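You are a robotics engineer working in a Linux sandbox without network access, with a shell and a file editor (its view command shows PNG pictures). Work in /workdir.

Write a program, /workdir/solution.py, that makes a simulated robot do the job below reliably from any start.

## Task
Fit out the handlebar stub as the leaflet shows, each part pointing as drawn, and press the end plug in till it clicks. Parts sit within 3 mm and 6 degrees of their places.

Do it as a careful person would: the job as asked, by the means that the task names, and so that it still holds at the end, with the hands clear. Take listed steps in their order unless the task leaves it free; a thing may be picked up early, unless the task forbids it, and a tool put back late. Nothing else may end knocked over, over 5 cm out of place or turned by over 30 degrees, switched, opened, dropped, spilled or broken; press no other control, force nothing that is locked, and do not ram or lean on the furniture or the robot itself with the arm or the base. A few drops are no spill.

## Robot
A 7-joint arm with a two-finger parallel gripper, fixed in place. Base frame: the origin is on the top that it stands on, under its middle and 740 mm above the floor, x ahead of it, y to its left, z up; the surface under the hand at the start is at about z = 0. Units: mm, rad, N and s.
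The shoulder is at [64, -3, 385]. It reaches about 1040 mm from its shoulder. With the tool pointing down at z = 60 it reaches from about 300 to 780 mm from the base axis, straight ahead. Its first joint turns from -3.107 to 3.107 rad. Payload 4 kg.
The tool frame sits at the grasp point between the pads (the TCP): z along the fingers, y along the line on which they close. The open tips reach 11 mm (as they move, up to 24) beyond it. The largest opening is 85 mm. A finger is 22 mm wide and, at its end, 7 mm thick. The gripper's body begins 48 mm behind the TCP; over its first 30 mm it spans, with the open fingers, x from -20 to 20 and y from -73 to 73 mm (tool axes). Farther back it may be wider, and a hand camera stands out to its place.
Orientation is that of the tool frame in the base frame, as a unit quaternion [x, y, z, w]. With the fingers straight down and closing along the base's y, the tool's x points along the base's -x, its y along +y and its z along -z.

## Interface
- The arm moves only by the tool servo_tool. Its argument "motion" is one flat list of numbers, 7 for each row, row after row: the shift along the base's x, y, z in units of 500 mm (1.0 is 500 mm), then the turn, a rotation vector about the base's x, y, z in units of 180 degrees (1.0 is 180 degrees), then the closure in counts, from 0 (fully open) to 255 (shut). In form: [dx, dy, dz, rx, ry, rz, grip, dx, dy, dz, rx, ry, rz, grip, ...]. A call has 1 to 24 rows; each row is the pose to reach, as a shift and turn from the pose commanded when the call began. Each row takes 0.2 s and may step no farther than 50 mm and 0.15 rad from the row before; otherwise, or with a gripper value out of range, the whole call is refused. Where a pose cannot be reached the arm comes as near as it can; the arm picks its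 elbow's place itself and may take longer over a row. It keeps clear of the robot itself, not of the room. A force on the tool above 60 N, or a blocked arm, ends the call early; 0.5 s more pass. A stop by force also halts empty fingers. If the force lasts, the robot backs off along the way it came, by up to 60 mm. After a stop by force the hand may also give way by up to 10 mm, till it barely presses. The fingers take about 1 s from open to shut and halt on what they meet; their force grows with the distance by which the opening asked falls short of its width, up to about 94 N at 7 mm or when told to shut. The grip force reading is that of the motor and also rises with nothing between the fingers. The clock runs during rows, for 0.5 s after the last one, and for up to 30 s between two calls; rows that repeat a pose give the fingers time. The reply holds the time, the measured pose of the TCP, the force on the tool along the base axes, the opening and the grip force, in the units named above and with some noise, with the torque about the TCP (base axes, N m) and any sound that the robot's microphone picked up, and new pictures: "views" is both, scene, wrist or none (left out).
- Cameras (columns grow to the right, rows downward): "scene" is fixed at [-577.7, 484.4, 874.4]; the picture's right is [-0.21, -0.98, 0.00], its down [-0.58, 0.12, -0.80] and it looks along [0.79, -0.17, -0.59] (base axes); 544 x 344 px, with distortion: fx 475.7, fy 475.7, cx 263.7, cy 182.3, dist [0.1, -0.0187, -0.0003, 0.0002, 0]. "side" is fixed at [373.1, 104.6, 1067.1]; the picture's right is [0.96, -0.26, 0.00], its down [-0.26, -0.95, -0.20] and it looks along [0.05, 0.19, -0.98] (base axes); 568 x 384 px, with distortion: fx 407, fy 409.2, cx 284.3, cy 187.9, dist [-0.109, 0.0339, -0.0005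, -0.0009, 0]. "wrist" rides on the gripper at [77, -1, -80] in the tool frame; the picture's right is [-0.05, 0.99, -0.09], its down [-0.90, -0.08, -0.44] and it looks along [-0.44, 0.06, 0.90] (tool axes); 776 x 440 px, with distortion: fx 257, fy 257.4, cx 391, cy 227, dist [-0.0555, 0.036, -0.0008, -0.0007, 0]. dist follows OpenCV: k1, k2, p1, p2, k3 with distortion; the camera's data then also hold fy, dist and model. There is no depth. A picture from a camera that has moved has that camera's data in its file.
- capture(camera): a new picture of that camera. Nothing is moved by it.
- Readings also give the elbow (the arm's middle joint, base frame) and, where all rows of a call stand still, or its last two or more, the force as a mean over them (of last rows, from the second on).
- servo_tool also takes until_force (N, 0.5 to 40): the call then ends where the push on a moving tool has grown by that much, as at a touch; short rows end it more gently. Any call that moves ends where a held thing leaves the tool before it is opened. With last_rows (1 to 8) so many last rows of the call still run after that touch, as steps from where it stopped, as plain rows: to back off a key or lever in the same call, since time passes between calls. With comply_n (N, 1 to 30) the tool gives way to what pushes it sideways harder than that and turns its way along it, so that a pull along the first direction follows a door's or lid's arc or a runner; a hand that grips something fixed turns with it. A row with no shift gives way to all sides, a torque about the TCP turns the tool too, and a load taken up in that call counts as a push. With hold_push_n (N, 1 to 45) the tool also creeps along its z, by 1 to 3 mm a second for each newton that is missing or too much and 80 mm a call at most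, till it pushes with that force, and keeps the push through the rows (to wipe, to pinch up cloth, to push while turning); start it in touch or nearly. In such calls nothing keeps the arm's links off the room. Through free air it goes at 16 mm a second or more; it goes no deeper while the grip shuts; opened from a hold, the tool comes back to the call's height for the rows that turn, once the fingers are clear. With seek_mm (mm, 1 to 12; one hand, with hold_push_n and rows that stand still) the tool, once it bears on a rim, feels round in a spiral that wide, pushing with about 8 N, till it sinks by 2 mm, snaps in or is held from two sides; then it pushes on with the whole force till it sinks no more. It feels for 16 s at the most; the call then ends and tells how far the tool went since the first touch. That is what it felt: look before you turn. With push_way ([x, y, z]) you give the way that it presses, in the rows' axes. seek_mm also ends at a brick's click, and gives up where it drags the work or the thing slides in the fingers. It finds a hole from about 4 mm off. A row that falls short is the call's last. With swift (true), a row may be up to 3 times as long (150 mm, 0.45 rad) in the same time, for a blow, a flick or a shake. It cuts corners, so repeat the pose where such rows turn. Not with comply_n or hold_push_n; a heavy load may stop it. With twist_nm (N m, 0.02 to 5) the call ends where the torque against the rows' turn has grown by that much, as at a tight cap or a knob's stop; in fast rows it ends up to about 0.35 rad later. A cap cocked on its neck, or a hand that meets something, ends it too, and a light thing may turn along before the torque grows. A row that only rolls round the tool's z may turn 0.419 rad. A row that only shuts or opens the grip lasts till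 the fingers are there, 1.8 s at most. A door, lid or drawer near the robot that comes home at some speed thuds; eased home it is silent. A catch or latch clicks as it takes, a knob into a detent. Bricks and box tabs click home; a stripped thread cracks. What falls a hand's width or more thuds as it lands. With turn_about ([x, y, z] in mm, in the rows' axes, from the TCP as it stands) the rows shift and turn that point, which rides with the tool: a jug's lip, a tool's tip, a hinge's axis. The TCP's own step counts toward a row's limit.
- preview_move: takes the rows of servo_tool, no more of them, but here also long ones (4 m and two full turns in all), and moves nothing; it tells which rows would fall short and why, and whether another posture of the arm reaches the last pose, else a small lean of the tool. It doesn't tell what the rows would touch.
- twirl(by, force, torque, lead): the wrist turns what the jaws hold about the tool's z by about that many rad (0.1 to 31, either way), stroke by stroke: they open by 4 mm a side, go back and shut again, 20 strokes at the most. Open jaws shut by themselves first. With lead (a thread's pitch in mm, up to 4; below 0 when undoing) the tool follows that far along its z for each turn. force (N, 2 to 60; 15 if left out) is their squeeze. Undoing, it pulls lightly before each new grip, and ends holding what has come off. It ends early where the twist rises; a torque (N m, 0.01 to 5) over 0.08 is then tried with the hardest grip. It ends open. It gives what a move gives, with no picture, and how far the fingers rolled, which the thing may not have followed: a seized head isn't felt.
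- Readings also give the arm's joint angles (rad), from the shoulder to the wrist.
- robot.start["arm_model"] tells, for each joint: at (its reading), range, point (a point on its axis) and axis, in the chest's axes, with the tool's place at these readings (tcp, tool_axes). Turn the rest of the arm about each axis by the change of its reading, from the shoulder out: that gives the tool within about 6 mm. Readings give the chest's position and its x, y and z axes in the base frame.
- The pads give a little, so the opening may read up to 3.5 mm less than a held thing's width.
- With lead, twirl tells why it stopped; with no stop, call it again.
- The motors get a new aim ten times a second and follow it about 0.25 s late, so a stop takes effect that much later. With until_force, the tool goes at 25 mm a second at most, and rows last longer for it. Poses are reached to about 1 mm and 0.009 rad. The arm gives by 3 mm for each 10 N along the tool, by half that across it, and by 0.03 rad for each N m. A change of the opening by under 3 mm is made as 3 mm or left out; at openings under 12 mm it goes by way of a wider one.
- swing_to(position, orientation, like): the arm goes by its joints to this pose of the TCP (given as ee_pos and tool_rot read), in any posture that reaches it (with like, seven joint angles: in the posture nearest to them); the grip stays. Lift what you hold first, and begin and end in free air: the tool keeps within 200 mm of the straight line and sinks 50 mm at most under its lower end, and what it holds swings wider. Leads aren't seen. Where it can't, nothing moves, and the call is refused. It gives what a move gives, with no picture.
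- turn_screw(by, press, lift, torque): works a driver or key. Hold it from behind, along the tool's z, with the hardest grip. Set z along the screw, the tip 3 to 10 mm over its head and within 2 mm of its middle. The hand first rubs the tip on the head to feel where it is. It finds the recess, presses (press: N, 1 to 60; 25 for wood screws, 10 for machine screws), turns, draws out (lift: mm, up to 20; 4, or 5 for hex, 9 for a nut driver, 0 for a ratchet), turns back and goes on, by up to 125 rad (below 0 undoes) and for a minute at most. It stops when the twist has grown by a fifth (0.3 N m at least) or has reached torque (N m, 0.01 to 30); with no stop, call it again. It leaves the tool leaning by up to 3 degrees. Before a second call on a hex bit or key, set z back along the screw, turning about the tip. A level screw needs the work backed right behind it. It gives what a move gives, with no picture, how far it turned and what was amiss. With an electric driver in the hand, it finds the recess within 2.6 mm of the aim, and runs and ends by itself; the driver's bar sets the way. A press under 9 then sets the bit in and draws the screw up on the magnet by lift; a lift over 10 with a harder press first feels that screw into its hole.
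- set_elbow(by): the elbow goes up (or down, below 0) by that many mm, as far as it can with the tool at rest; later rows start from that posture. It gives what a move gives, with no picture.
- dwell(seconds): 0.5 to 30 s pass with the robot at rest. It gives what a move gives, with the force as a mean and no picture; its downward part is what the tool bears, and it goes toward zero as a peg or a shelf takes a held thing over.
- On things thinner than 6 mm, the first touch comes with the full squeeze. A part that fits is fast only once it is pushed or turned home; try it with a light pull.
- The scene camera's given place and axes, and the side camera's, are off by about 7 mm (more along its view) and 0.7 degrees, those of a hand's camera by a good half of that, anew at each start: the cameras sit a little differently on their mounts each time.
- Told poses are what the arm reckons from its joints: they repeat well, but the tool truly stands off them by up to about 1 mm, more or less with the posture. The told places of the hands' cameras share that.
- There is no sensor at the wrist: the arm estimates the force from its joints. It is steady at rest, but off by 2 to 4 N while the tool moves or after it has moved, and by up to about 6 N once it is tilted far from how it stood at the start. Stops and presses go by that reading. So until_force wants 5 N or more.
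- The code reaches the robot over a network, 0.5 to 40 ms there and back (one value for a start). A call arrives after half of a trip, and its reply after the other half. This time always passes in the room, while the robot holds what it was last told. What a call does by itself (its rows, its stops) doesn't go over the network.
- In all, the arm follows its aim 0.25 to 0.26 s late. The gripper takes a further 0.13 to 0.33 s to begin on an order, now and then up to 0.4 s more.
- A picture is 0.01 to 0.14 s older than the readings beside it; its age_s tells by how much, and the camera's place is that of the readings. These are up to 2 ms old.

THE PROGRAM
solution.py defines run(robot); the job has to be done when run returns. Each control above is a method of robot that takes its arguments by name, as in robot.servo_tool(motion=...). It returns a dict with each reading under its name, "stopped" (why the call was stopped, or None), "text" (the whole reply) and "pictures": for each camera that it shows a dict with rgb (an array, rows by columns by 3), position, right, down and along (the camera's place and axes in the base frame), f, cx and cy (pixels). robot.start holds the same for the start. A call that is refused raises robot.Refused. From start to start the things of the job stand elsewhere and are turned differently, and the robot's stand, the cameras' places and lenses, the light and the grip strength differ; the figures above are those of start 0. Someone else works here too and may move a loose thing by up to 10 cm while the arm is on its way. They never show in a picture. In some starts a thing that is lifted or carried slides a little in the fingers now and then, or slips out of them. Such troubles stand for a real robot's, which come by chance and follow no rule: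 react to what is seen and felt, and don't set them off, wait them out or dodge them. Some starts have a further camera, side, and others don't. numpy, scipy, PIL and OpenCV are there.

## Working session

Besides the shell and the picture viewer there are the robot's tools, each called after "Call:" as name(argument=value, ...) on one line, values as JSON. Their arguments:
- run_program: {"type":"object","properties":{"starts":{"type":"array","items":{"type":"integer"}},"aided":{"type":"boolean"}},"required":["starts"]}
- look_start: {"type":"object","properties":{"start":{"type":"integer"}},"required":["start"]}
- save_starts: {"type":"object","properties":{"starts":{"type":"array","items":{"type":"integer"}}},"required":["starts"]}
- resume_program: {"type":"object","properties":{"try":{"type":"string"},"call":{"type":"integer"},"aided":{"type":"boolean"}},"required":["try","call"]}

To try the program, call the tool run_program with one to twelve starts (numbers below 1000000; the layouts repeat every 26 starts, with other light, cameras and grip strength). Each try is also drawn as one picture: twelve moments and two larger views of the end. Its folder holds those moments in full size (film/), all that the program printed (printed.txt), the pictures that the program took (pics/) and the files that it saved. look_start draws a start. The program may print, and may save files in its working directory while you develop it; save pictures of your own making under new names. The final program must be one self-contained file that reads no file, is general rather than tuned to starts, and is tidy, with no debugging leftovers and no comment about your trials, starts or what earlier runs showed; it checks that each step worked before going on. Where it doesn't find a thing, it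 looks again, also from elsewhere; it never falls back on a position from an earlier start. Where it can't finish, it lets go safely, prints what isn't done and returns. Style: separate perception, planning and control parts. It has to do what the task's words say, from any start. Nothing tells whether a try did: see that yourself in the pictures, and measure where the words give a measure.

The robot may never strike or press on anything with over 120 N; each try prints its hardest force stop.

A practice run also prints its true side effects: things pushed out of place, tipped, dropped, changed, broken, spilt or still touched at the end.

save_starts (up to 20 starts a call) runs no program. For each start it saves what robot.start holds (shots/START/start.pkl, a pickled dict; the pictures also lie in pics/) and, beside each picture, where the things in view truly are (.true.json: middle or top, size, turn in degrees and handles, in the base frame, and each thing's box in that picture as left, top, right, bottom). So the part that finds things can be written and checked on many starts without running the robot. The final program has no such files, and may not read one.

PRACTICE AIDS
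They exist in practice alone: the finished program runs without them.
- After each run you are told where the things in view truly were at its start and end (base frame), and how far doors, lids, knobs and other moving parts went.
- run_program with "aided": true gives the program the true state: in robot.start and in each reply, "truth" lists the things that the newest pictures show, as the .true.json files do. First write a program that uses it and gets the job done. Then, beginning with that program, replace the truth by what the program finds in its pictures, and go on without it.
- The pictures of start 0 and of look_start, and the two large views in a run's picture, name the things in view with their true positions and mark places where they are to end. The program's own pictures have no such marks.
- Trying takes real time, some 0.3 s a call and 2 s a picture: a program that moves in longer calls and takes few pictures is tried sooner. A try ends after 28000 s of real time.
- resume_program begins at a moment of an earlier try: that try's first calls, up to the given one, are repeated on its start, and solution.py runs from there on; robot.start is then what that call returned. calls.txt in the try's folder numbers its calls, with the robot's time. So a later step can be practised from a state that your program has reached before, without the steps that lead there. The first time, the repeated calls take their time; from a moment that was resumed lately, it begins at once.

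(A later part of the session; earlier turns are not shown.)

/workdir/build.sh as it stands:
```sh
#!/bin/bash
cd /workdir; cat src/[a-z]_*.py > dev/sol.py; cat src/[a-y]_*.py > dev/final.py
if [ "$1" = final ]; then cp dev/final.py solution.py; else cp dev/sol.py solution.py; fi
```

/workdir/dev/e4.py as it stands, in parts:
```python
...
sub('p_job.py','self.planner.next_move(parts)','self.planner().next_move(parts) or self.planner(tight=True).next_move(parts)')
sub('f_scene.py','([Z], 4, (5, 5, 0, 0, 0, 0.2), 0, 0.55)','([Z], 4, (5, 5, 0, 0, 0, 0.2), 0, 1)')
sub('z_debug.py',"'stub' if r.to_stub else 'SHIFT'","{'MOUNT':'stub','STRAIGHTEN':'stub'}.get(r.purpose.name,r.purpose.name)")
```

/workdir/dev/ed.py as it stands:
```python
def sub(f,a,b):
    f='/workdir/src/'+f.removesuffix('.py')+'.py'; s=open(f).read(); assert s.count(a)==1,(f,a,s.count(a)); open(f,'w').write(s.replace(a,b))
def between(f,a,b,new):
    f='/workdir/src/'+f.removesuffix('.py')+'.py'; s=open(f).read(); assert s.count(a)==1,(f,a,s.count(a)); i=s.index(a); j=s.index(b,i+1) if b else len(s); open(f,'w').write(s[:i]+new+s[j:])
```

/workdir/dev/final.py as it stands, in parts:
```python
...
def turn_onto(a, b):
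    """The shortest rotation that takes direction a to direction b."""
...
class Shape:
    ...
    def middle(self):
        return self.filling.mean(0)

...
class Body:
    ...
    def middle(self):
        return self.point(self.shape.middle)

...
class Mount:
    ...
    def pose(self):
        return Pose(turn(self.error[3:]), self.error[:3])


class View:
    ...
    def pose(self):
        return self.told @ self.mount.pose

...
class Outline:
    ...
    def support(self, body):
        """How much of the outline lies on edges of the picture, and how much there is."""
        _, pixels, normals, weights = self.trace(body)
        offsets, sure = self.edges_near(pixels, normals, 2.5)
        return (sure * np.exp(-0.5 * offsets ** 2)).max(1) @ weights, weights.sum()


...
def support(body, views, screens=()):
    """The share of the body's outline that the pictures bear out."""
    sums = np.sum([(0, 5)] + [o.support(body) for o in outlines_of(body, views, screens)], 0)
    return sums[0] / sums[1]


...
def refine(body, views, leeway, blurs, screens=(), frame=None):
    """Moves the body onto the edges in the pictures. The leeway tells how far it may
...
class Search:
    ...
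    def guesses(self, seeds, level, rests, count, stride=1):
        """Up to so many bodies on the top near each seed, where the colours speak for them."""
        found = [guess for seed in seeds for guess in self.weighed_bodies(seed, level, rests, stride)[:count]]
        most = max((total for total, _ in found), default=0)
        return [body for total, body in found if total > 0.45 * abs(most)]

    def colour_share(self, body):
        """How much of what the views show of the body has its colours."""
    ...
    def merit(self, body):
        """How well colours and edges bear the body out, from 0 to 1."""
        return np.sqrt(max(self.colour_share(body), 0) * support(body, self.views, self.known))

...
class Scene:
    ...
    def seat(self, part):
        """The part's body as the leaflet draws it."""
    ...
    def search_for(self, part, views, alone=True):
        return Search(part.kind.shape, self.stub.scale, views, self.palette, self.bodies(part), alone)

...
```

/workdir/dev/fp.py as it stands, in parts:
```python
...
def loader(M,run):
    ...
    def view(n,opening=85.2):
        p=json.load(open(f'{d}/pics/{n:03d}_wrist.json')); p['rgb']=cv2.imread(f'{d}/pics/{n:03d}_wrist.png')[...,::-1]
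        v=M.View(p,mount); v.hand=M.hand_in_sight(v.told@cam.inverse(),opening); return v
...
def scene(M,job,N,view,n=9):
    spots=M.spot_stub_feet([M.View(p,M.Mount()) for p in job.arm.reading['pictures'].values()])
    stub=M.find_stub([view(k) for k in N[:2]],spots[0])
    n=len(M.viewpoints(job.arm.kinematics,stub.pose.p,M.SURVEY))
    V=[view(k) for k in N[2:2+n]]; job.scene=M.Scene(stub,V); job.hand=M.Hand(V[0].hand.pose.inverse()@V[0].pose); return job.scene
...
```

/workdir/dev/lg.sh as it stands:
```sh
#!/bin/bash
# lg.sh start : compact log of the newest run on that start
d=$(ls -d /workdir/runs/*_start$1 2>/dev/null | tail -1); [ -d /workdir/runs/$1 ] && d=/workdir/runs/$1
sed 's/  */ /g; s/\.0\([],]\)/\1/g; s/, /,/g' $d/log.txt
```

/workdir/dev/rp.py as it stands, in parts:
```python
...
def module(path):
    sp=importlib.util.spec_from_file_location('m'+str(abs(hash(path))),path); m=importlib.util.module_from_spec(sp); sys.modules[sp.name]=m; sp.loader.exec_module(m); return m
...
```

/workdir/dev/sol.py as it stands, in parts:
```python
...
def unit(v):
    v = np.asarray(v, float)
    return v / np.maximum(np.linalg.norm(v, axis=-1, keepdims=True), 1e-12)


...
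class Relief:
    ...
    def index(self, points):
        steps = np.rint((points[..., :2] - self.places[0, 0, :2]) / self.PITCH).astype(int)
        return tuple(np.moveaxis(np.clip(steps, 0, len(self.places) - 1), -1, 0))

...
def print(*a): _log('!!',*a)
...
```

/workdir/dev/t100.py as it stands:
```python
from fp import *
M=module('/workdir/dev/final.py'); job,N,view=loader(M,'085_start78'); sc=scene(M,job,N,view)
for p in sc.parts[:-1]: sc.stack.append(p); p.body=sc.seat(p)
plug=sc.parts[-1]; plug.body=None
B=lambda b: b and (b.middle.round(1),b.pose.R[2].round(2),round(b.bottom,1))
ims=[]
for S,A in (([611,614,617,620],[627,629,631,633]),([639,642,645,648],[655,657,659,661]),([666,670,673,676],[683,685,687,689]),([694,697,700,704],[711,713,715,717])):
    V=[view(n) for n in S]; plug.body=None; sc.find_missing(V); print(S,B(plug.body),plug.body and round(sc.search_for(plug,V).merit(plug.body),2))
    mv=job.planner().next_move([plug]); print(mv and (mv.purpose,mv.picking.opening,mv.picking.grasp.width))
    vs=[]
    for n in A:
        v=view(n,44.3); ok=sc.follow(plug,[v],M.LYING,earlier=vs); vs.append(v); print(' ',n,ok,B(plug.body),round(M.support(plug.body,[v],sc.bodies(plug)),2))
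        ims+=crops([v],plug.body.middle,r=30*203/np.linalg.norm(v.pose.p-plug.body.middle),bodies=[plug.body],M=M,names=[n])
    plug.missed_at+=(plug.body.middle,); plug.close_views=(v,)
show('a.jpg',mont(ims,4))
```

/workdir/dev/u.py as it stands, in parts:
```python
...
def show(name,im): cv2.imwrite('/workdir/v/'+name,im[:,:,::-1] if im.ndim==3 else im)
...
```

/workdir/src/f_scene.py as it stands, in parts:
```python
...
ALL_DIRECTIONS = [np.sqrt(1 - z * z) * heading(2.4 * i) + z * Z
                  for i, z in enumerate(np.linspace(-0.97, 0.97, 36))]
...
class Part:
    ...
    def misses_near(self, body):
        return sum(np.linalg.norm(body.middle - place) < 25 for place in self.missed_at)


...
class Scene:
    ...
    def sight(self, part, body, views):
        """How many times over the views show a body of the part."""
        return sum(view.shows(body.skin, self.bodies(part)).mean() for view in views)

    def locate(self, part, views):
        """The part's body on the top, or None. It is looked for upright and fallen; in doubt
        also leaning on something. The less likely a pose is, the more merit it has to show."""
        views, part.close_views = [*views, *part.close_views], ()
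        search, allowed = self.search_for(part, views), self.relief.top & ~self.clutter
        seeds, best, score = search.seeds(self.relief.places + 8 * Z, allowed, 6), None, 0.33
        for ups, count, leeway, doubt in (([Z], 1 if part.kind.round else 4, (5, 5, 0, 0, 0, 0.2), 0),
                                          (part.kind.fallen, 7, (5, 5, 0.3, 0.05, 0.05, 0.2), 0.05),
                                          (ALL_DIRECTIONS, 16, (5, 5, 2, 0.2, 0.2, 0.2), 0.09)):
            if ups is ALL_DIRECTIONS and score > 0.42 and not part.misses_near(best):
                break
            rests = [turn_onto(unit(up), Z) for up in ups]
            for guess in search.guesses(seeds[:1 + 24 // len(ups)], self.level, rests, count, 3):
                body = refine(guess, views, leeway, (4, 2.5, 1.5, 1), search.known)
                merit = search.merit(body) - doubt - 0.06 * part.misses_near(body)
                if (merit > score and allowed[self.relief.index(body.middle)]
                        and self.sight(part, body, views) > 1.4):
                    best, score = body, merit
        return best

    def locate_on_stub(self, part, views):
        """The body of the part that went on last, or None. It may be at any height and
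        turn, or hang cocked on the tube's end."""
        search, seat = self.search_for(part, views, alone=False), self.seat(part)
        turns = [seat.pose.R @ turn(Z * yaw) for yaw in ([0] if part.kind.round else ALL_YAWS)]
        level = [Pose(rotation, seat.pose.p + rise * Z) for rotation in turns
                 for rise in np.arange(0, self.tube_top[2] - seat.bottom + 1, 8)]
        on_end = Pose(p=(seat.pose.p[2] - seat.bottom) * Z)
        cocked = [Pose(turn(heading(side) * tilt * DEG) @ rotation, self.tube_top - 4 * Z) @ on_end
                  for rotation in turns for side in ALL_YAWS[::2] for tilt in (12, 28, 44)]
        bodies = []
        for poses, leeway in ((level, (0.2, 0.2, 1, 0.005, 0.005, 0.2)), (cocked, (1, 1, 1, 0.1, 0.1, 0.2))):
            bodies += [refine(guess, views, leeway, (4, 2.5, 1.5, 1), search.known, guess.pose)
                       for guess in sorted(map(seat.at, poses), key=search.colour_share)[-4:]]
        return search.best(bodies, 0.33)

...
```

View /workdir/v/a.jpg

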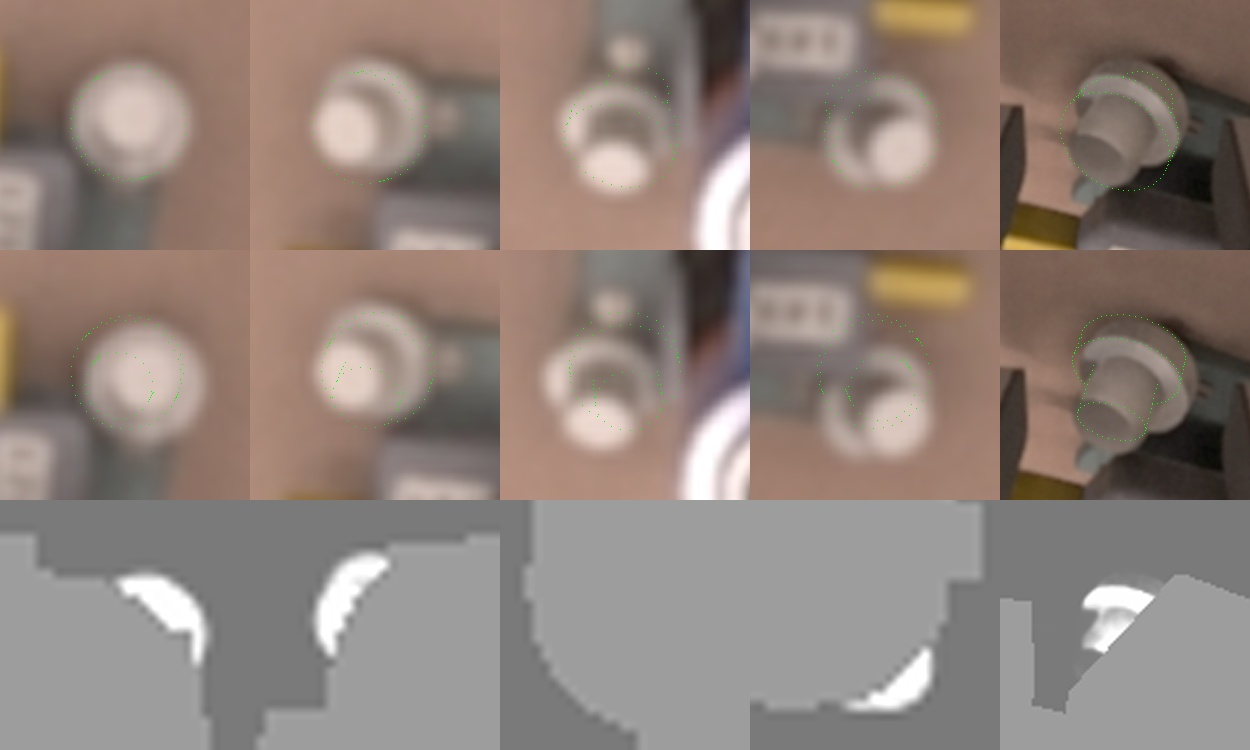

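```bash
cd /workdir; cat > dev/t101.py <<'E'
from fp import *
import time
M=module('/workdir/dev/final.py'); job,N,view=loader(M,'085_start78'); sc=scene(M,job,N,view)
for p in sc.parts[:-1]: sc.stack.append(p); p.body=sc.seat(p)
plug=sc.parts[-1]; plug.body=None
B=lambda b: b and f"{b.middle.round(1)} {b.pose.R[2].round(2)} {b.bottom:.1f}"
ims=[]
for ns,c in (([639,642,645,648],[]),([611,614,617,620],[]),([639,642,645,648],[view(633,44.3)])):
  V=[view(n) for n in ns]+c
  s=sc.search_for(plug,V,False); s0=sc.search_for(plug,V)
  for lev,count in ((0,16),(0,60),(7,16)):
    t=time.time()
    G=s.guesses([np.array([317,340,0])],sc.level+lev,[M.turn_onto(u,M.Z) for u in M.ALL_DIRECTIONS],count,3)
    R=[M.refine(g,V,(5,5,2,.2,.2,.2),(4,2.5,1.5,1),s.known) for g in G]
    R=sorted([(s.merit(b),s0.merit(b),i,b) for i,b in enumerate(R)],key=lambda r:-r[0])
    print(ns,len(c),lev,count,round(time.time()-t),[round(float(g.pose.R[2,2]),1) for g in G[:16]])
    for m,m0,i,b in R[:3]: print(f'  {m:.2f} {m0:.2f}',i,B(b),f'col {s.colour_share(b):.2f} sup',[round(float(M.support(b,[v],s.known)),2) for v in s.views])
E
cd dev; python t101.py
```

```text
[639, 642, 645, 648] 0 0 16 1 [0.6, 0.8, 1.0, 0.9, 0.6, 0.8, 0.4, 0.7, 0.5, 0.5, 0.4, 0.5, 0.2, 0.7, 0.7, 0.9]
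  0.64 0.70 1 [316.6 341.2  12.2] [0.13 0.23 0.96] -2.4 col 0.65 sup [0.64, 0.54, 0.46, 0.58]
  0.64 0.69 7 [316.1 340.2  12. ] [-0.25  0.02  0.97] -2.5 col 0.64 sup [0.59, 0.57, 0.48, 0.54]
  0.63 0.70 2 [317.  339.8  11.7] [-0.09 -0.    1.  ] -1.9 col 0.62 sup [0.69, 0.55, 0.47, 0.53]
[639, 642, 645, 648] 0 0 60 4 [0.6, 0.8, 1.0, 0.9, 0.6, 0.8, 0.4, 0.7, 0.5, 0.5, 0.4, 0.5, 0.2, 0.7, 0.7, 0.9]
  0.65 0.72 47 [317.1 340.3  13.7] [-0.47 -0.03 -0.88] 1.0 col 0.65 sup [0.68, 0.61, 0.48, 0.53]
  0.65 0.71 46 [316.9 340.4  12.6] [ 0.18  0.38 -0.91] 0.3 col 0.64 sup [0.67, 0.63, 0.5, 0.54]
  0.64 0.72 50 [317.2 340.3  13.9] [-0.24 -0.43 -0.87] 1.0 col 0.64 sup [0.69, 0.6, 0.47, 0.52]
[639, 642, 645, 648] 0 7 16 1 [0.6, 0.8, 0.6, 0.5, 0.4, 0.8, 0.5, 0.4, 0.4, 0.5, 0.5, 0.2, 0.9, 1.0, 0.2, 0.7]
  0.57 0.61 0 [317.1 341.6  16.3] [0.52 0.17 0.83] 1.2 col 0.64 sup [0.5, 0.34, 0.43, 0.53]
  0.57 0.61 12 [317.8 341.3  16.2] [ 0.37 -0.16  0.91] 1.2 col 0.61 sup [0.56, 0.4, 0.41, 0.47]
  0.57 0.63 13 [316.9 339.1  15.7] [-0.14 -0.03  0.99] 1.7 col 0.58 sup [0.58, 0.41, 0.42, 0.51]
[611, 614, 617, 620] 0 0 16 1 [0.6, 0.8, 0.9, 1.0, 0.6, 0.4, 0.7, 0.5, 0.4, 0.4, 0.5, 0.2, -0.1, 0.2, 0.7, 0.5]
  0.65 0.71 1 [316.6 341.   12.5] [0.08 0.21 0.98] -1.9 col 0.65 sup [0.61, 0.56, 0.51, 0.57]
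  0.65 0.70 2 [317.  341.4  12.6] [ 0.24 -0.01  0.97] -1.8 col 0.65 sup [0.66, 0.52, 0.49, 0.58]
  0.64 0.71 3 [316.9 339.9  12. ] [-0.14  0.04  0.99] -1.9 col 0.62 sup [0.64, 0.55, 0.53, 0.54]
[611, 614, 617, 620] 0 0 60 4 [0.6, 0.8, 0.9, 1.0, 0.6, 0.4, 0.7, 0.5, 0.4, 0.4, 0.5, 0.2, -0.1, 0.2, 0.7, 0.5]
  0.65 0.73 45 [317.2 340.5  14.1] [-0.43 -0.11 -0.89] 1.5 col 0.64 sup [0.7, 0.6, 0.51, 0.57]
  0.65 0.73 51 [317.1 340.4  13.4] [-0.36  0.23 -0.9 ] 1.0 col 0.64 sup [0.69, 0.62, 0.52, 0.57]
  0.65 0.74 42 [317.2 340.4  14.3] [-0.23 -0.41 -0.88] 1.5 col 0.64 sup [0.71, 0.6, 0.49, 0.56]
[611, 614, 617, 620] 0 7 16 1 [0.6, 0.8, 0.6, 0.4, 0.8, 0.5, 0.5, 0.4, 0.5, 0.4, 0.4, 0.2, 0.9, 1.0, 0.5, 0.2]
  0.59 0.63 13 [316.7 340.   15.6] [-0.17  0.02  0.99] 1.5 col 0.59 sup [0.54, 0.47, 0.53, 0.51]
  0.59 0.61 12 [317.  341.7  16.2] [ 0.33 -0.05  0.94] 1.4 col 0.63 sup [0.55, 0.39, 0.49, 0.51]
  0.56 0.66 8 [317.8 338.8  16.1] [-0.28  0.53  0.8 ] 1.0 col 0.58 sup [0.49, 0.51, 0.52, 0.42]
[639, 642, 645, 648] 1 0 16 1 [0.8, 0.6, 1.0, 0.9, 0.6, 0.4, 0.7, 0.7, 0.2, 0.7, 0.4, 0.9, 0.5, 0.2, 0.5, 0.4]
  0.48 0.49 2 [316.5 339.6  12.8] [-0.04  0.17  0.98] -1.3 col 0.58 sup [0.61, 0.49, 0.46, 0.54, 0.23]
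  0.47 0.46 3 [316.4 340.6  13.4] [ 0.29 -0.03  0.96] -1.3 col 0.58 sup [0.62, 0.45, 0.42, 0.55, 0.19]
  0.45 0.50 11 [317.3 337.2  13. ] [-0.44 -0.26  0.86] -2.2 col 0.51 sup [0.45, 0.46, 0.4, 0.41, 0.31]
[639, 642, 645, 648] 1 0 60 5 [0.8, 0.6, 1.0, 0.9, 0.6, 0.4, 0.7, 0.7, 0.2, 0.7, 0.4, 0.9, 0.5, 0.2, 0.5, 0.4]
  0.60 0.64 49 [317.4 340.8  14.4] [-0.14  0.4  -0.91] 2.1 col 0.57 sup [0.65, 0.62, 0.52, 0.55, 0.58]
  0.60 0.64 45 [317.4 340.9  14.5] [-0.4  -0.18 -0.9 ] 2.0 col 0.57 sup [0.65, 0.63, 0.5, 0.53, 0.58]
  0.59 0.63 52 [317.4 340.9  14.5] [-0.21 -0.37 -0.91] 2.1 col 0.56 sup [0.64, 0.64, 0.51, 0.53, 0.57]
[639, 642, 645, 648] 1 7 16 1 [0.6, 0.8, 0.4, 0.6, 0.5, 0.5, 0.4, 0.4, 0.8, 0.2, 0.9, 1.0, 0.5, 0.6, 0.7, -0.1]
  0.46 0.49 3 [316.9 338.1  14.2] [0.46 0.27 0.85] -0.9 col 0.52 sup [0.49, 0.52, 0.44, 0.39, 0.27]
  0.44 0.46 13 [318.6 341.2  16.3] [0.66 0.43 0.62] 2.2 col 0.55 sup [0.53, 0.4, 0.23, 0.29, 0.28]
  0.44 0.49 8 [317.3 338.8  16.3] [-0.06  0.38  0.92] 1.4 col 0.53 sup [0.38, 0.37, 0.43, 0.46, 0.27]
```

```bash
cd /workdir; python - <<'E'
import sys; sys.path.insert(0,'/workdir/dev')
from ed import *
between('f_scene.py','    def locate(self, part, views):','    def locate_on_stub(','''    def locate(self, part, views):
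        """The part's body on the top, or None. It is looked for upright and fallen; in doubt
        also leaning on something, and then in front of known things too. The less likely
        a pose is, the more merit it has to show."""
        def consider(finder, places, ups, count, leeway, doubt):
            rests = [turn_onto(unit(up), Z) for up in ups]
            for guess in finder.guesses(places[:1 + 24 // len(ups)], self.level, rests, count, 3):
                body = refine(guess, views, leeway, (4, 2.5, 1.5, 1), search.known)
                if allowed[self.relief.index(body.middle)] and self.sight(part, body, views) > 1.4:
                    found.append((search.merit(body) - doubt - 0.06 * part.misses_near(body), body))
            return max(found, key=lambda result: result[0])

        views, part.close_views = [*views, *part.close_views], ()
        search, allowed = self.search_for(part, views), self.relief.top & ~self.clutter
        seeds, found = search.seeds(self.relief.places + 8 * Z, allowed, 6), [(0.2, None)]
        consider(search, seeds, [Z], 1 if part.kind.round else 4, (5, 5, 0, 0, 0, 0.2), 0)
        score, best = consider(search, seeds, part.kind.fallen, 7, (5, 5, 0.3, 0.05, 0.05, 0.2), 0.05)
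        if score < 0.42 or part.misses_near(best):
            leaning = (5, 5, 2, 0.2, 0.2, 0.2), 0.09
            score, best = consider(search, seeds, ALL_DIRECTIONS, 16, *leaning)
            if best:
                score, best = consider(self.search_for(part, views, alone=False), [best.middle],
                                       ALL_DIRECTIONS, 60, *leaning)
        return best if score > 0.33 else None

''')
E
./build.sh; cd dev; sed -i 's/    plug.missed_at+=(plug.body.middle,); plug.close_views=(v,)/    if not ok: plug.missed_at+=(plug.body.middle,); plug.close_views=(v,)/' t100.py; time python t100.py
```

```text
[611, 614, 617, 620] (array([317.3, 340.6,  12.9]), array([-0., -0.,  1.]), np.float64(-0.1)) 0.69
(<Purpose.MOUNT: 1>, np.float64(44.3184748278316), np.float64(26.3184748278316))
  627 True (array([316.6, 341.5,  12.8]), array([-0., -0.,  1.]), np.float64(-0.2)) 0.63
  629 True (array([316.8, 341.6,  12.7]), array([-0.01, -0.  ,  1.  ]), np.float64(-0.4)) 0.5
  631 True (array([316.8, 341.1,  12.5]), array([-0.02, -0.  ,  1.  ]), np.float64(-0.7)) 0.37
  633 False (array([316.8, 341.1,  12.5]), array([-0.02, -0.  ,  1.  ]), np.float64(-0.7)) 0.2
[639, 642, 645, 648] (array([317.4, 340.9,  14.5]), array([-0.4 , -0.18, -0.9 ]), np.float64(2.0)) 0.73
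(<Purpose.DRAG: 3>, np.float64(44.85021643508872), np.float64(26.85021643508872))
  655 True (array([316.8, 340.2,  14.5]), array([-0.4 , -0.18, -0.9 ]), np.float64(2.0)) 0.68
  657 True (array([317. , 340.4,  14.5]), array([-0.39, -0.18, -0.9 ]), np.float64(2.0)) 0.66
  659 True (array([317.2, 340.6,  14.5]), array([-0.39, -0.18, -0.9 ]), np.float64(2.1)) 0.7
  661 True (array([317.3, 340.8,  14.4]), array([-0.39, -0.17, -0.9 ]), np.float64(2.0)) 0.55
[666, 670, 673, 676] (array([317.2, 340.4,  12.9]), array([-0., -0.,  1.]), np.float64(-0.1)) 0.68
(<Purpose.MOUNT: 1>, np.float64(44.3184748278316), np.float64(26.3184748278316))
  683 True (array([316.9, 341.3,  12.8]), array([-0., -0.,  1.]), np.float64(-0.2)) 0.57
  685 True (array([317. , 341.3,  12.7]), array([-0.01, -0.  ,  1.  ]), np.float64(-0.4)) 0.48
  687 True (array([316.8, 341. ,  12.5]), array([-0.02,  0.  ,  1.  ]), np.float64(-0.7)) 0.38
  689 False (array([316.8, 341. ,  12.5]), array([-0.02,  0.  ,  1.  ]), np.float64(-0.7)) 0.21
[694, 697, 700, 704] (array([317.6, 340.9,  14.5]), array([ 0.37,  0.18, -0.91]), np.float64(2.3)) 0.73
(<Purpose.DRAG: 3>, np.float64(44.99452234490574), np.float64(26.99452234490574))
  711 True (array([316.9, 339.9,  14.5]), array([ 0.37,  0.18, -0.91]), np.float64(2.3)) 0.68
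  713 True (array([317.1, 340.3,  14.5]), array([ 0.37,  0.18, -0.91]), np.float64(2.2)) 0.68
  715 True (array([317.3, 340.5,  14.5]), array([ 0.38,  0.19, -0.91]), np.float64(2.2)) 0.71
  717 True (array([317.4, 340.6,  14.5]), array([ 0.38,  0.18, -0.9 ]), np.float64(2.1)) 0.58
real	1m34.036s
user	1m33.802s
sys	0m1.027s
```

View /workdir/v/a.jpg

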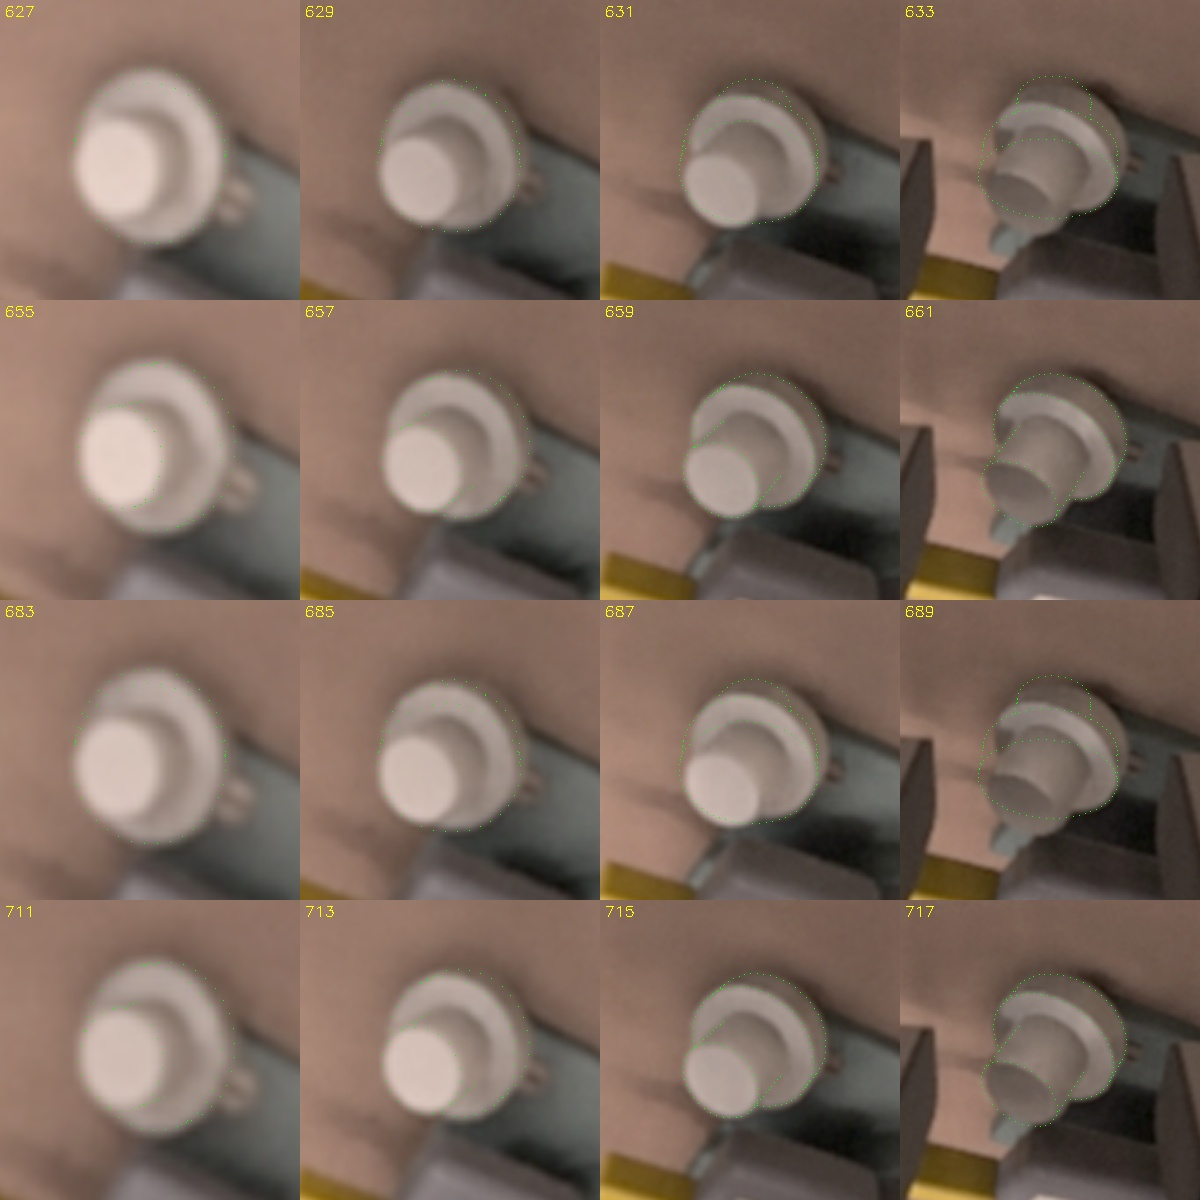

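```bash
cd /workdir; ./build.sh
```

```text
(no output)
```

Call:
run_program(starts=[81,77,79,82], aided=true)

```text
start 81: the program ran to its end; ended at 1506 s after 604 calls; force stops 0; side effects: none; picture: runs/088_start81/film.png
truly, at the start (base frame, mm): gear shifter middle [772.0, 362.0, 2.0], turned -46.0 degrees; brake lever middle [410.0, 378.0, 51.0], turned -71.0 degrees; brass bell middle [584.0, 287.0, 16.0], turned 109.0 degrees; lock ring middle [408.0, 149.0, 0.0], turned -72.0 degrees; rubber grip middle [323.0, 273.0, 46.0], turned -124.0 degrees; lock ring middle [545.0, 207.0, 0.0], turned 40.0 degrees; blue bar end middle [623.0, 56.0, 7.0], turned 157.0 degrees; end plug middle [467.0, 348.0, 7.0], turned 11.0 degrees; brass thumb nut middle [164.0, 243.0, 108.0], turned 2.0 degrees; clamping flange middle [164.0, 243.0, 95.0], turned 2.0 degrees; felt wheel middle [164.0, 243.0, 81.0], turned 2.0 degrees; worn wheel middle [164.0, 243.0, 62.0], turned 2.0 degrees; arbor shaft middle [164.0, 243.0, 59.0], turned 2.0 degrees; arbor leaflet middle [32.0, 557.0, 125.0], turned 2.0 degrees
truly, at the end (base frame, mm): gear shifter middle [423.0, 262.0, 26.0], turned 2.0 degrees; brake lever middle [475.0, 265.0, 90.0], turned 2.0 degrees; brass bell middle [453.0, 250.0, 72.0], turned 1.0 degrees; lock ring middle [453.0, 264.0, 69.0], turned 153.0 degrees; rubber grip middle [453.0, 264.0, 126.0], turned 63.0 degrees; lock ring middle [454.0, 264.0, 183.0], turned 57.0 degrees; blue bar end middle [502.0, 266.0, 200.0], turned 2.0 degrees; end plug middle [454.0, 264.0, 213.0], turned -122.0 degrees; brass thumb nut middle [164.0, 243.0, 108.0], turned 2.0 degrees; clamping flange middle [164.0, 243.0, 95.0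], turned 2.0 degrees; felt wheel middle [164.0, 243.0, 81.0], turned 2.0 degrees; worn wheel middle [164.0, 243.0, 62.0], turned 2.0 degrees; arbor shaft middle [164.0, 243.0, 59.0], turned 2.0 degrees; handlebar leaflet middle [570.0, 555.0, 125.0], turned 4.0 degrees

start 77: the program ran to its end; ended at 1462 s after 585 calls; force stops 0; side effects: none; picture: runs/088_start77/film.png
truly, at the start (base frame, mm): gear shifter middle [558.0, 367.0, 6.0], turned -151.0 degrees; brake lever middle [202.0, 390.0, 50.0], turned 147.0 degrees; brass bell middle [549.0, 245.0, 19.0], turned 57.0 degrees; lock ring middle [369.0, 387.0, 4.0], turned 76.0 degrees; rubber grip middle [316.0, 166.0, 46.0], turned 84.0 degrees; lock ring middle [414.0, 291.0, 4.0], turned -122.0 degrees; blue bar end middle [510.0, 128.0, 11.0], turned -3.0 degrees; end plug middle [269.0, 435.0, 11.0], turned -35.0 degrees; handlebar leaflet middle [456.0, 605.0, 139.0], turned 2.0 degrees
truly, at the end (base frame, mm): gear shifter middle [292.0, 281.0, 28.0], turned 1.0 degrees; brake lever middle [340.0, 282.0, 85.0], turned 1.0 degrees; brass bell middle [320.0, 269.0, 69.0], turned 1.0 degrees; lock ring middle [319.0, 282.0, 66.0], turned -162.0 degrees; rubber grip middle [319.0, 282.0, 117.0], turned -148.0 degrees; lock ring middle [319.0, 282.0, 168.0], turned -120.0 degrees; blue bar end middle [364.0, 283.0, 184.0], turned 2.0 degrees; end plug middle [319.0, 282.0, 196.0], turned 118.0 degrees; brass thumb nut middle [30.0, 263.0, 113.0], turned 2.0 degrees; clamping flange middle [30.0, 263.0, 100.0], turned 2.0 degrees; felt wheel middle [30.0, 263.0, 86.0], turned 2.0 degrees; worn wheel middle [30.0, 263.0, 67.0], turned 2.0 degrees; handlebar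 leaflet middle [456.0, 605.0, 139.0], turned 2.0 degrees

start 79: the program ran to its end; ended at 1012 s after 410 calls; force stops 0; side effects: none; picture: runs/088_start79/film.png
truly, at the start (base frame, mm): gear shifter middle [663.0, 272.0, 1.0], turned -134.0 degrees; brake lever middle [784.0, 69.0, 48.0], turned 149.0 degrees; brass bell middle [806.0, 301.0, 14.0], turned -118.0 degrees; lock ring middle [891.0, 297.0, -1.0], turned 90.0 degrees; rubber grip middle [366.0, 122.0, 43.0], turned -175.0 degrees; lock ring middle [453.0, 122.0, -1.0], turned 29.0 degrees; blue bar end middle [636.0, 105.0, 6.0], turned 135.0 degrees; end plug middle [591.0, 349.0, 5.0], turned -20.0 degrees; brass thumb nut middle [256.0, 223.0, 107.0], turned 1.0 degrees; clamping flange middle [256.0, 223.0, 93.0], turned 1.0 degrees; felt wheel middle [256.0, 223.0, 80.0], turned 1.0 degrees; worn wheel middle [256.0, 223.0, 61.0], turned 1.0 degrees; arbor shaft middle [256.0, 223.0, 58.0], turned 1.0 degrees; arbor leaflet middle [128.0, 539.0, 118.0], turned 1.0 degrees; new wheel middle [91.0, 200.0, 3.0], turned 22.0 degrees
truly, at the end (base frame, mm): gear shifter middle [517.0, 240.0, 24.0], turned 0.0 degrees; brake lever middle [567.0, 241.0, 85.0], turned 0.0 degrees; brass bell middle [546.0, 228.0, 68.0], turned 1.0 degrees; lock ring middle [546.0, 241.0, 65.0], turned 33.0 degrees; rubber grip middle [546.0, 241.0, 120.0], turned 13.0 degrees; lock ring middle [546.0, 241.0, 174.0], turned -8.0 degrees; blue bar end middle [593.0, 241.0, 191.0], turned 1.0 degrees; end plug middle [546.0, 241.0, 203.0], turned 12.0 degrees; brass thumb nut middle [256.0, 223.0, 107.0], turned 1.0 degrees; clamping flange middle [256.0, 223.0, 93.0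], turned 1.0 degrees; felt wheel middle [256.0, 223.0, 80.0], turned 1.0 degrees; worn wheel middle [256.0, 223.0, 61.0], turned 1.0 degrees; arbor shaft middle [256.0, 223.0, 58.0], turned 1.0 degrees; handlebar leaflet middle [655.0, 546.0, 118.0], turned 1.0 degrees

start 82: the program ran to its end; ended at 1747 s after 699 calls; force stops 0; side effects: none; picture: runs/088_start82/film.png
truly, at the start (base frame, mm): gear shifter middle [551.0, 324.0, 5.0], turned -109.0 degrees; brake lever middle [385.0, 304.0, 51.0], turned 75.0 degrees; brass bell middle [603.0, 76.0, 18.0], turned -151.0 degrees; lock ring middle [300.0, 197.0, 3.0], turned -68.0 degrees; rubber grip middle [667.0, 415.0, 46.0], turned -143.0 degrees; lock ring middle [670.0, 258.0, 3.0], turned 176.0 degrees; blue bar end middle [478.0, 155.0, 10.0], turned -24.0 degrees; end plug middle [326.0, 260.0, 10.0], turned -102.0 degrees; brass thumb nut middle [170.0, 249.0, 116.0], turned 4.0 degrees; clamping flange middle [170.0, 249.0, 102.0], turned 4.0 degrees; felt wheel middle [170.0, 249.0, 87.0], turned 4.0 degrees; worn wheel middle [170.0, 249.0, 68.0], turned 4.0 degrees
truly, at the end (base frame, mm): gear shifter middle [430.0, 275.0, 27.0], turned 6.0 degrees; brake lever middle [479.0, 280.0, 87.0], turned 4.0 degrees; brass bell middle [459.0, 265.0, 70.0], turned 4.0 degrees; lock ring middle [459.0, 278.0, 68.0], turned 103.0 degrees; rubber grip middle [459.0, 278.0, 121.0], turned 58.0 degrees; lock ring middle [458.0, 278.0, 174.0], turned -64.0 degrees; blue bar end middle [504.0, 282.0, 190.0], turned 4.0 degrees; end plug middle [459.0, 278.0, 202.0], turned -38.0 degrees; brass thumb nut middle [170.0, 249.0, 116.0], turned 4.0 degrees; clamping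 flange middle [170.0, 249.0, 102.0], turned 4.0 degrees; felt wheel middle [170.0, 249.0, 87.0], turned 4.0 degrees; worn wheel middle [170.0, 249.0, 68.0], turned 4.0 degrees; arbor shaft middle [170.0, 249.0, 65.0], turned 4.0 degrees; handlebar leaflet middle [574.0, 596.0, 122.0], turned 3.0 degrees
```

```bash
cd /workdir; python dev/sm.py 088_; dev/lg.sh 088_start81 | grep -n "" | sed -n '/PLAN gear/,/PLAN brake/p' | grep -v "swing" | cut -c1-170 | head -70
```

```text
088_start77 shifter DRAG 0, shifter:25, lever:-5, bell:30, ring:45, grip:tip, !stuck on, grip:tip, !stuck on, none, none, none, none, none, none, none, none, !wasn't found, ring:25, end:0, plug:0, seek, snap, !All parts are, MB 660 cpu 225 | shifter 0.1/0.2(0.9)/0.47 lever 0.1/-0.3(0.4)/0.48 bell 0.1/0.1(0.8)/0.55 ring 0.1/0.0/0.65 grip 0.0/0.0/0.68 end 0.4/0.3/0.64 plug 1.6/0.0/0.72
088_start79 shifter DRAG 0, shifter:25, lever:-10, bell:30, ring:45, !things aren't where, ring:45, grip:tip, !slipped out, ring:0, end:0, plug:0, snap, !All parts are, MB 502 cpu 129 | shifter 0.1/-0.8(0.8)/0.57 lever 0.1/-2.7(-1.1)/0.43 bell 0.1/-1.1(-0.5)/0.53 ring 0.1/-0.0/0.72 grip 0.0/0.0/0.63 end 0.9/-0.8(-0.2)/0.64 plug 0.9/-0.0/0.71
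088_start81 shifter DRAG 25, !the fingers didn't, shifter DRAG -25, !the fingers didn't, shifter DRAG -45, !the fingers didn't, shifter DRAG 35, shifter:20, lever:0, bell:-15, !slid in, STRAIGHTEN, bell:30, ring:45, grip:tip, ring:0, end:0, thud, !slipped out, end>tip, end:0, plug:0, snap, !All parts are, MB 577 cpu 196 | shifter 0.0/1.0(1.0)/0.60 lever 0.2/0.4(0.4)/0.60 bell 0.1/-1.2(-0.2)/0.61 ring 0.4/-0.0/0.80 grip 0.0/-0.0/0.76 end 1.4/0.5(0.5)/0.71 plug 0.5/-0.0/0.77
088_start82 lever DRAG -10, shifter:25, seek, lever:-10, !slipped out, lever>tip, lever:-10, bell:30, ring:45, thud, !a swing didn't, !slipped out, none, ring:45, thud, !slipped out, ring:45, STRAIGHTEN, bell:30, grip:tip, !slipped out, grip DRAG tip, grip>tip, grip:tip, ring:0, end:-10, plug:0, snap, !All parts are, MB 569 cpu 199 | shifter 0.2/1.7(-0.0)/0.58 lever 0.1/-0.2/0.56 bell 0.1/-0.9(-0.6)/0.59 ring 0.1/0.0/0.72 grip 0.0/0.0/0.63 end 1.0/-0.2(0.1)/0.68 plug 1.9/-0.0/0.79
36:PLAN gear shifter DRAG [((0,0,7.0),25,210,0.8) open 51 n3 c3.80 at [793,340,-6] tilt 0] [((0,0,7.0),25,210,0.8) open 51 n2 c0.00 at [670,152,-6] tilt 0] 14.6s
42: #32 97s servo 3r [0,0,0] -> [775.2,327.5,311.1] F [-0,1,-1] w 51.1 0.0 
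43: #33 98s servo 4r [7.5,4.6,-90.4] -> [782.6,332.1,220.5] F [-0,1,-2] w 51.1 0.1 
44: #34 99s servo 1r [0,0,0] -> [782.2,332.2,220.2] F [-1,1,-1] w 51.1 0.0 PIC 
45: follow top gear shifter d [0.5,-0.5,0] rot [0,-0,-0.1] sup 0.52>0.57 | err [-1.2,-5.5,-0.6] yaw -0.4 tilt 0/0
46: #35 101s servo 5r [8.8,4.6,-100] -> [791.7,337,121.2] F [-1,1,-0] w 51.1 0.1 
47: #36 101s servo 1r [0,0,0] -> [791.4,337,120.7] F [0,2,-2] w 51.1 0.0 PIC 
48: follow top gear shifter d [-0,0.1,0.1] rot [0,-0,0.1] sup 0.53>0.54 | err [-1.3,-5.4,-0.5] yaw -0.4 tilt 0/0
49: #37 106s servo 17r [3.3,2.2,-59.9] 10 -> [794.6,338.7,60.5] F [0,1,-2] w 51.1 0.0 
50: #38 107s servo 1r [0,0,0] -> [794.9,338.8,61.3] F [0,1,-2] w 51.1 0.0 PIC 
51: follow top gear shifter d [-0.2,0.2,0.3] rot [0,0,0] sup 0.44>0.45 | err [-1.5,-5.2,-0.2] yaw -0.4 tilt 0/0
52: #39 110s servo 10r [-0.2,0.2,-39.7] 10 -> [794.8,339.8,21.6] F [-1,-1,-2] w 51.1 0.1 
53: #40 110s servo 1r [0,0,0] -> [794.6,339.6,21.3] F [-1,-1,-2] w 51.1 0.0 PIC 
54: follow top gear shifter d [-0.2,0.1,0.4] rot [0,0,-0] sup 0.35>0.38 | err [-1.7,-5.1,0.2] yaw -0.4 tilt 0/0
55: #41 113s servo 3r [0,0,0] -> [794.7,339.7,21.6] F [-1,-1,-2] w 39.1 24.1 
56: #42 114s servo 3r [0,0,0] -> [794.7,339.7,21.6] F [-1,-1,-2] w 39.1 25.0 
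57: #43 116s servo 3r [0,0,0] -> [794.7,339.6,21.6] F [-1,-1,-2] w 51.1 0.2 
58: forget gear shifter
59:!! Step 1,gear shifter: the fingers didn't get hold of it.
60: #44 121s servo 22r [-20.3,-12.1,290.8] -> [773.5,327,311.9] F [1,1,-2] w 51.1 0.2 
61: #45 122s servo 3r [0,0,0] -> [773.5,327,311.8] F [1,1,-2] w 85.1 0.1 
63: #47 125s servo 1r [0,0,0] -> [630.4,339.2,324.2] F [1,-1,1] w 84.7 0.0 PIC 
66: #50 132s servo 1r [0,0,0] -> [661.5,352.5,323.8] F [-0,-0,-0] w 84.7 0.0 PIC 
69: #53 138s servo 1r [0,0,0] -> [701,274.6,324] F [1,0,-1] w 85.1 0.0 PIC 
72: #56 145s servo 1r [0,0,0] -> [672,257,324.3] F [0,-0,-1] w 85.1 0.1 PIC 
73: locate gear shifter [790.5,337.6,-6.1] yaw -47.9 up [0,0,1] 0.65 1.0s | err [-2.4,-4.3,-0.6] yaw 0.1 tilt 0/0
74:PLAN gear shifter DRAG [((0,0,7.0),-25,30,0.8) open 51 n3 c4.01 at [791,338,-6] tilt 0] [((0,0,7.0),-25,30,0.8) open 51 n2 c0.00 at [683,204,-6] tilt 0] 12.1s
77: #59 166s servo 3r [0,0,0] -> [773.4,325.3,311.3] F [0,1,-2] w 50.7 0.0 
78: #60 167s servo 5r [7.4,4.6,-90.4] -> [780.6,330.2,220.7] F [2,0,-2] w 51.1 0.1 
79: #61 168s servo 1r [0,0,0] -> [780.5,330.1,220.3] F [1,0,-1] w 50.7 0.2 PIC 
80: follow top gear shifter d [0.2,0.1,-0] rot [0,0,0.3] sup 0.72>0.72 | err [-2.3,-4.4,-0.7] yaw 0.4 tilt 0/0
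81: #62 170s servo 5r [8.4,5.1,-100] -> [789.1,335.8,122.4] F [-0,0,-1] w 51.1 0.0 
82: #63 170s servo 1r [0,0,0] -> [788.8,335.7,120.9] F [1,1,-2] w 50.7 0.0 PIC 
83: follow top gear shifter d [0.1,-0.1,0] rot [0,0,0] sup 0.63>0.63 | err [-2.2,-4.5,-0.6] yaw 0.5 tilt 0/0
84: #64 175s servo 17r [3.3,1.9,-60] 10 -> [792.5,336.8,60.4] F [1,1,-1] w 50.7 0.0 
85: #65 176s servo 1r [0,0,0] -> [792.9,336.9,61] F [1,1,-1] w 50.7 0.0 PIC 
86: follow top gear shifter d [-0.1,0.2,0.1] rot [0,0,-0] sup 0.55>0.57 | err [-2.3,-4.3,-0.5] yaw 0.5 tilt 0/0
87: #66 179s servo 10r [-0.1,0.2,-39.9] 10 -> [792.5,337,20.6] F [1,-1,-2] w 50.7 0.0 
88: #67 180s servo 1r [0,0,0] -> [792.4,337.3,21.2] F [1,-0,-1] w 50.7 0.1 PIC 
89: follow top gear shifter d [0.1,-0.1,-0] rot [0,0,-0.1] sup 0.52>0.54 | err [-2.2,-4.3,-0.5] yaw 0.4 tilt 0/0
90: #68 182s servo 3r [0,0,0] -> [792.4,337.3,21.3] F [1,0,-1] w 39.1 25.2 
91: #69 183s servo 3r [0,0,0] -> [792.4,337.3,21.3] F [1,-0,-0] w 39.1 24.7 
92: #70 184s servo 3r [0,0,0] -> [792.3,337.3,21.1] F [1,-0,-1] w 50.7 0.0 
93: forget gear shifter
94:!! Step 1,gear shifter: the fingers didn't get hold of it.
95: #71 189s servo 21r [-18.6,-11.7,290.3] -> [773.3,325.6,310.9] F [-0,0,-2] w 50.7 0.1 
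96: #72 191s servo 3r [0,0,0] -> [773.5,325.6,311] F [-1,1,-2] w 84.7 0.0 
101: #77 204s servo 1r [0,0,0] -> [630.9,338.3,324.2] F [-1,0,1] w 84.7 0.0 PIC 
104: #80 210s servo 1r [0,0,0] -> [661.5,351.2,324] F [1,-0,0] w 84.7 0.1 PIC 
107: #83 217s servo 1r [0,0,0] -> [701,273.6,323.6] F [1,1,-1] w 84.7 0.1 PIC 
110: #86 223s servo 1r [0,0,0] -> [672.4,256.7,324.1] F [1,-0,0] w 84.7 0.0 PIC 
111: locate gear shifter [788.2,335.4,-6.1] yaw -49.6 up [0,0,1] 0.64 1.0s | err [-2,-3.7,-0.6] yaw 0.4 tilt 0/0
112:PLAN gear shifter DRAG [((0,0,7.0),-45,20,0.8) open 51 n2 c4.59 at [788,335,-6] tilt 0] [((0,0,7.0),-45,20,0.8) open 51 n2 c0.00 at [670,152,-6] tilt 0] 13.3s
114: #88 243s servo 3r [0,0,0] -> [785.5,337.3,309.7] F [-0,1,-2] w 50.7 0.0 
115: #89 245s servo 4r [0,0,-90.4] -> [785,337.9,219.7] F [1,1,-1] w 50.7 0.0 
116: #90 245s servo 1r [0,0,0] -> [784.8,337.8,219.4] F [0,0,-2] w 50.7 0.0 PIC 
117: follow top gear shifter d [0.3,-0.2,0] rot [0,-0,0.2] sup 0.71>0.73 | err [-1.8,-4,-0.6] yaw 0.5 tilt 0/0
118: #91 247s servo 5r [0.2,-0.2,-100] -> [785.2,337.4,120] F [-0,1,-1] w 50.7 0.0 
119: #92 248s servo 1r [0,0,0] -> [784.9,336.7,119.3] F [-1,1,-2] w 50.7 0.1 PIC 
120: follow top gear shifter d [0,0,0.2] rot [0,-0,-0.1] sup 0.62>0.63 | err [-1.8,-3.9,-0.5] yaw 0.4 tilt 0/0
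121: #93 252s servo 16r [0,0,-59.8] 10 -> [784.9,336.6,59.3] F [1,1,-2] w 50.7 0.1 
122: #94 253s servo 1r [0,0,0] -> [784.9,337.1,59.9] F [0,1,-2] w 50.7 0.1 PIC 
123: follow top gear shifter d [-0.1,-0,0.3] rot [0,0,-0.3] sup 0.56>0.58 | err [-1.8,-3.8,-0.1] yaw 0.2 tilt 0/0
124: #95 256s servo 11r [-0.1,-0,-39.7] 10 -> [784.8,337.2,20.2] F [-0,1,-1] w 50.7 0.0 
125: #96 257s servo 1r [0,0,0] -> [784.8,337.2,20.2] F [-0,1,-1] w 50.7 0.1 PIC 
126: follow top gear shifter d [-0,-0,0.3] rot [0,0,-0.2] sup 0.48>0.48 | err [-1.7,-3.7,0.2] yaw 0.0 tilt 0/0
127: #97 259s servo 3r [0,0,0] -> [784.8,337.2,20.3] F [0,1,-0] w 38.4 25.0 
128: #98 260s servo 3r [0,0,0] -> [784.8,337.2,20.3] F [0,1,-0] w 38.0 24.8 
129: #99 262s servo 3r [0,0,0] -> [784.8,337.2,20.3] F [0,1,-0] w 51.1 0.0 
130: forget gear shifter
```

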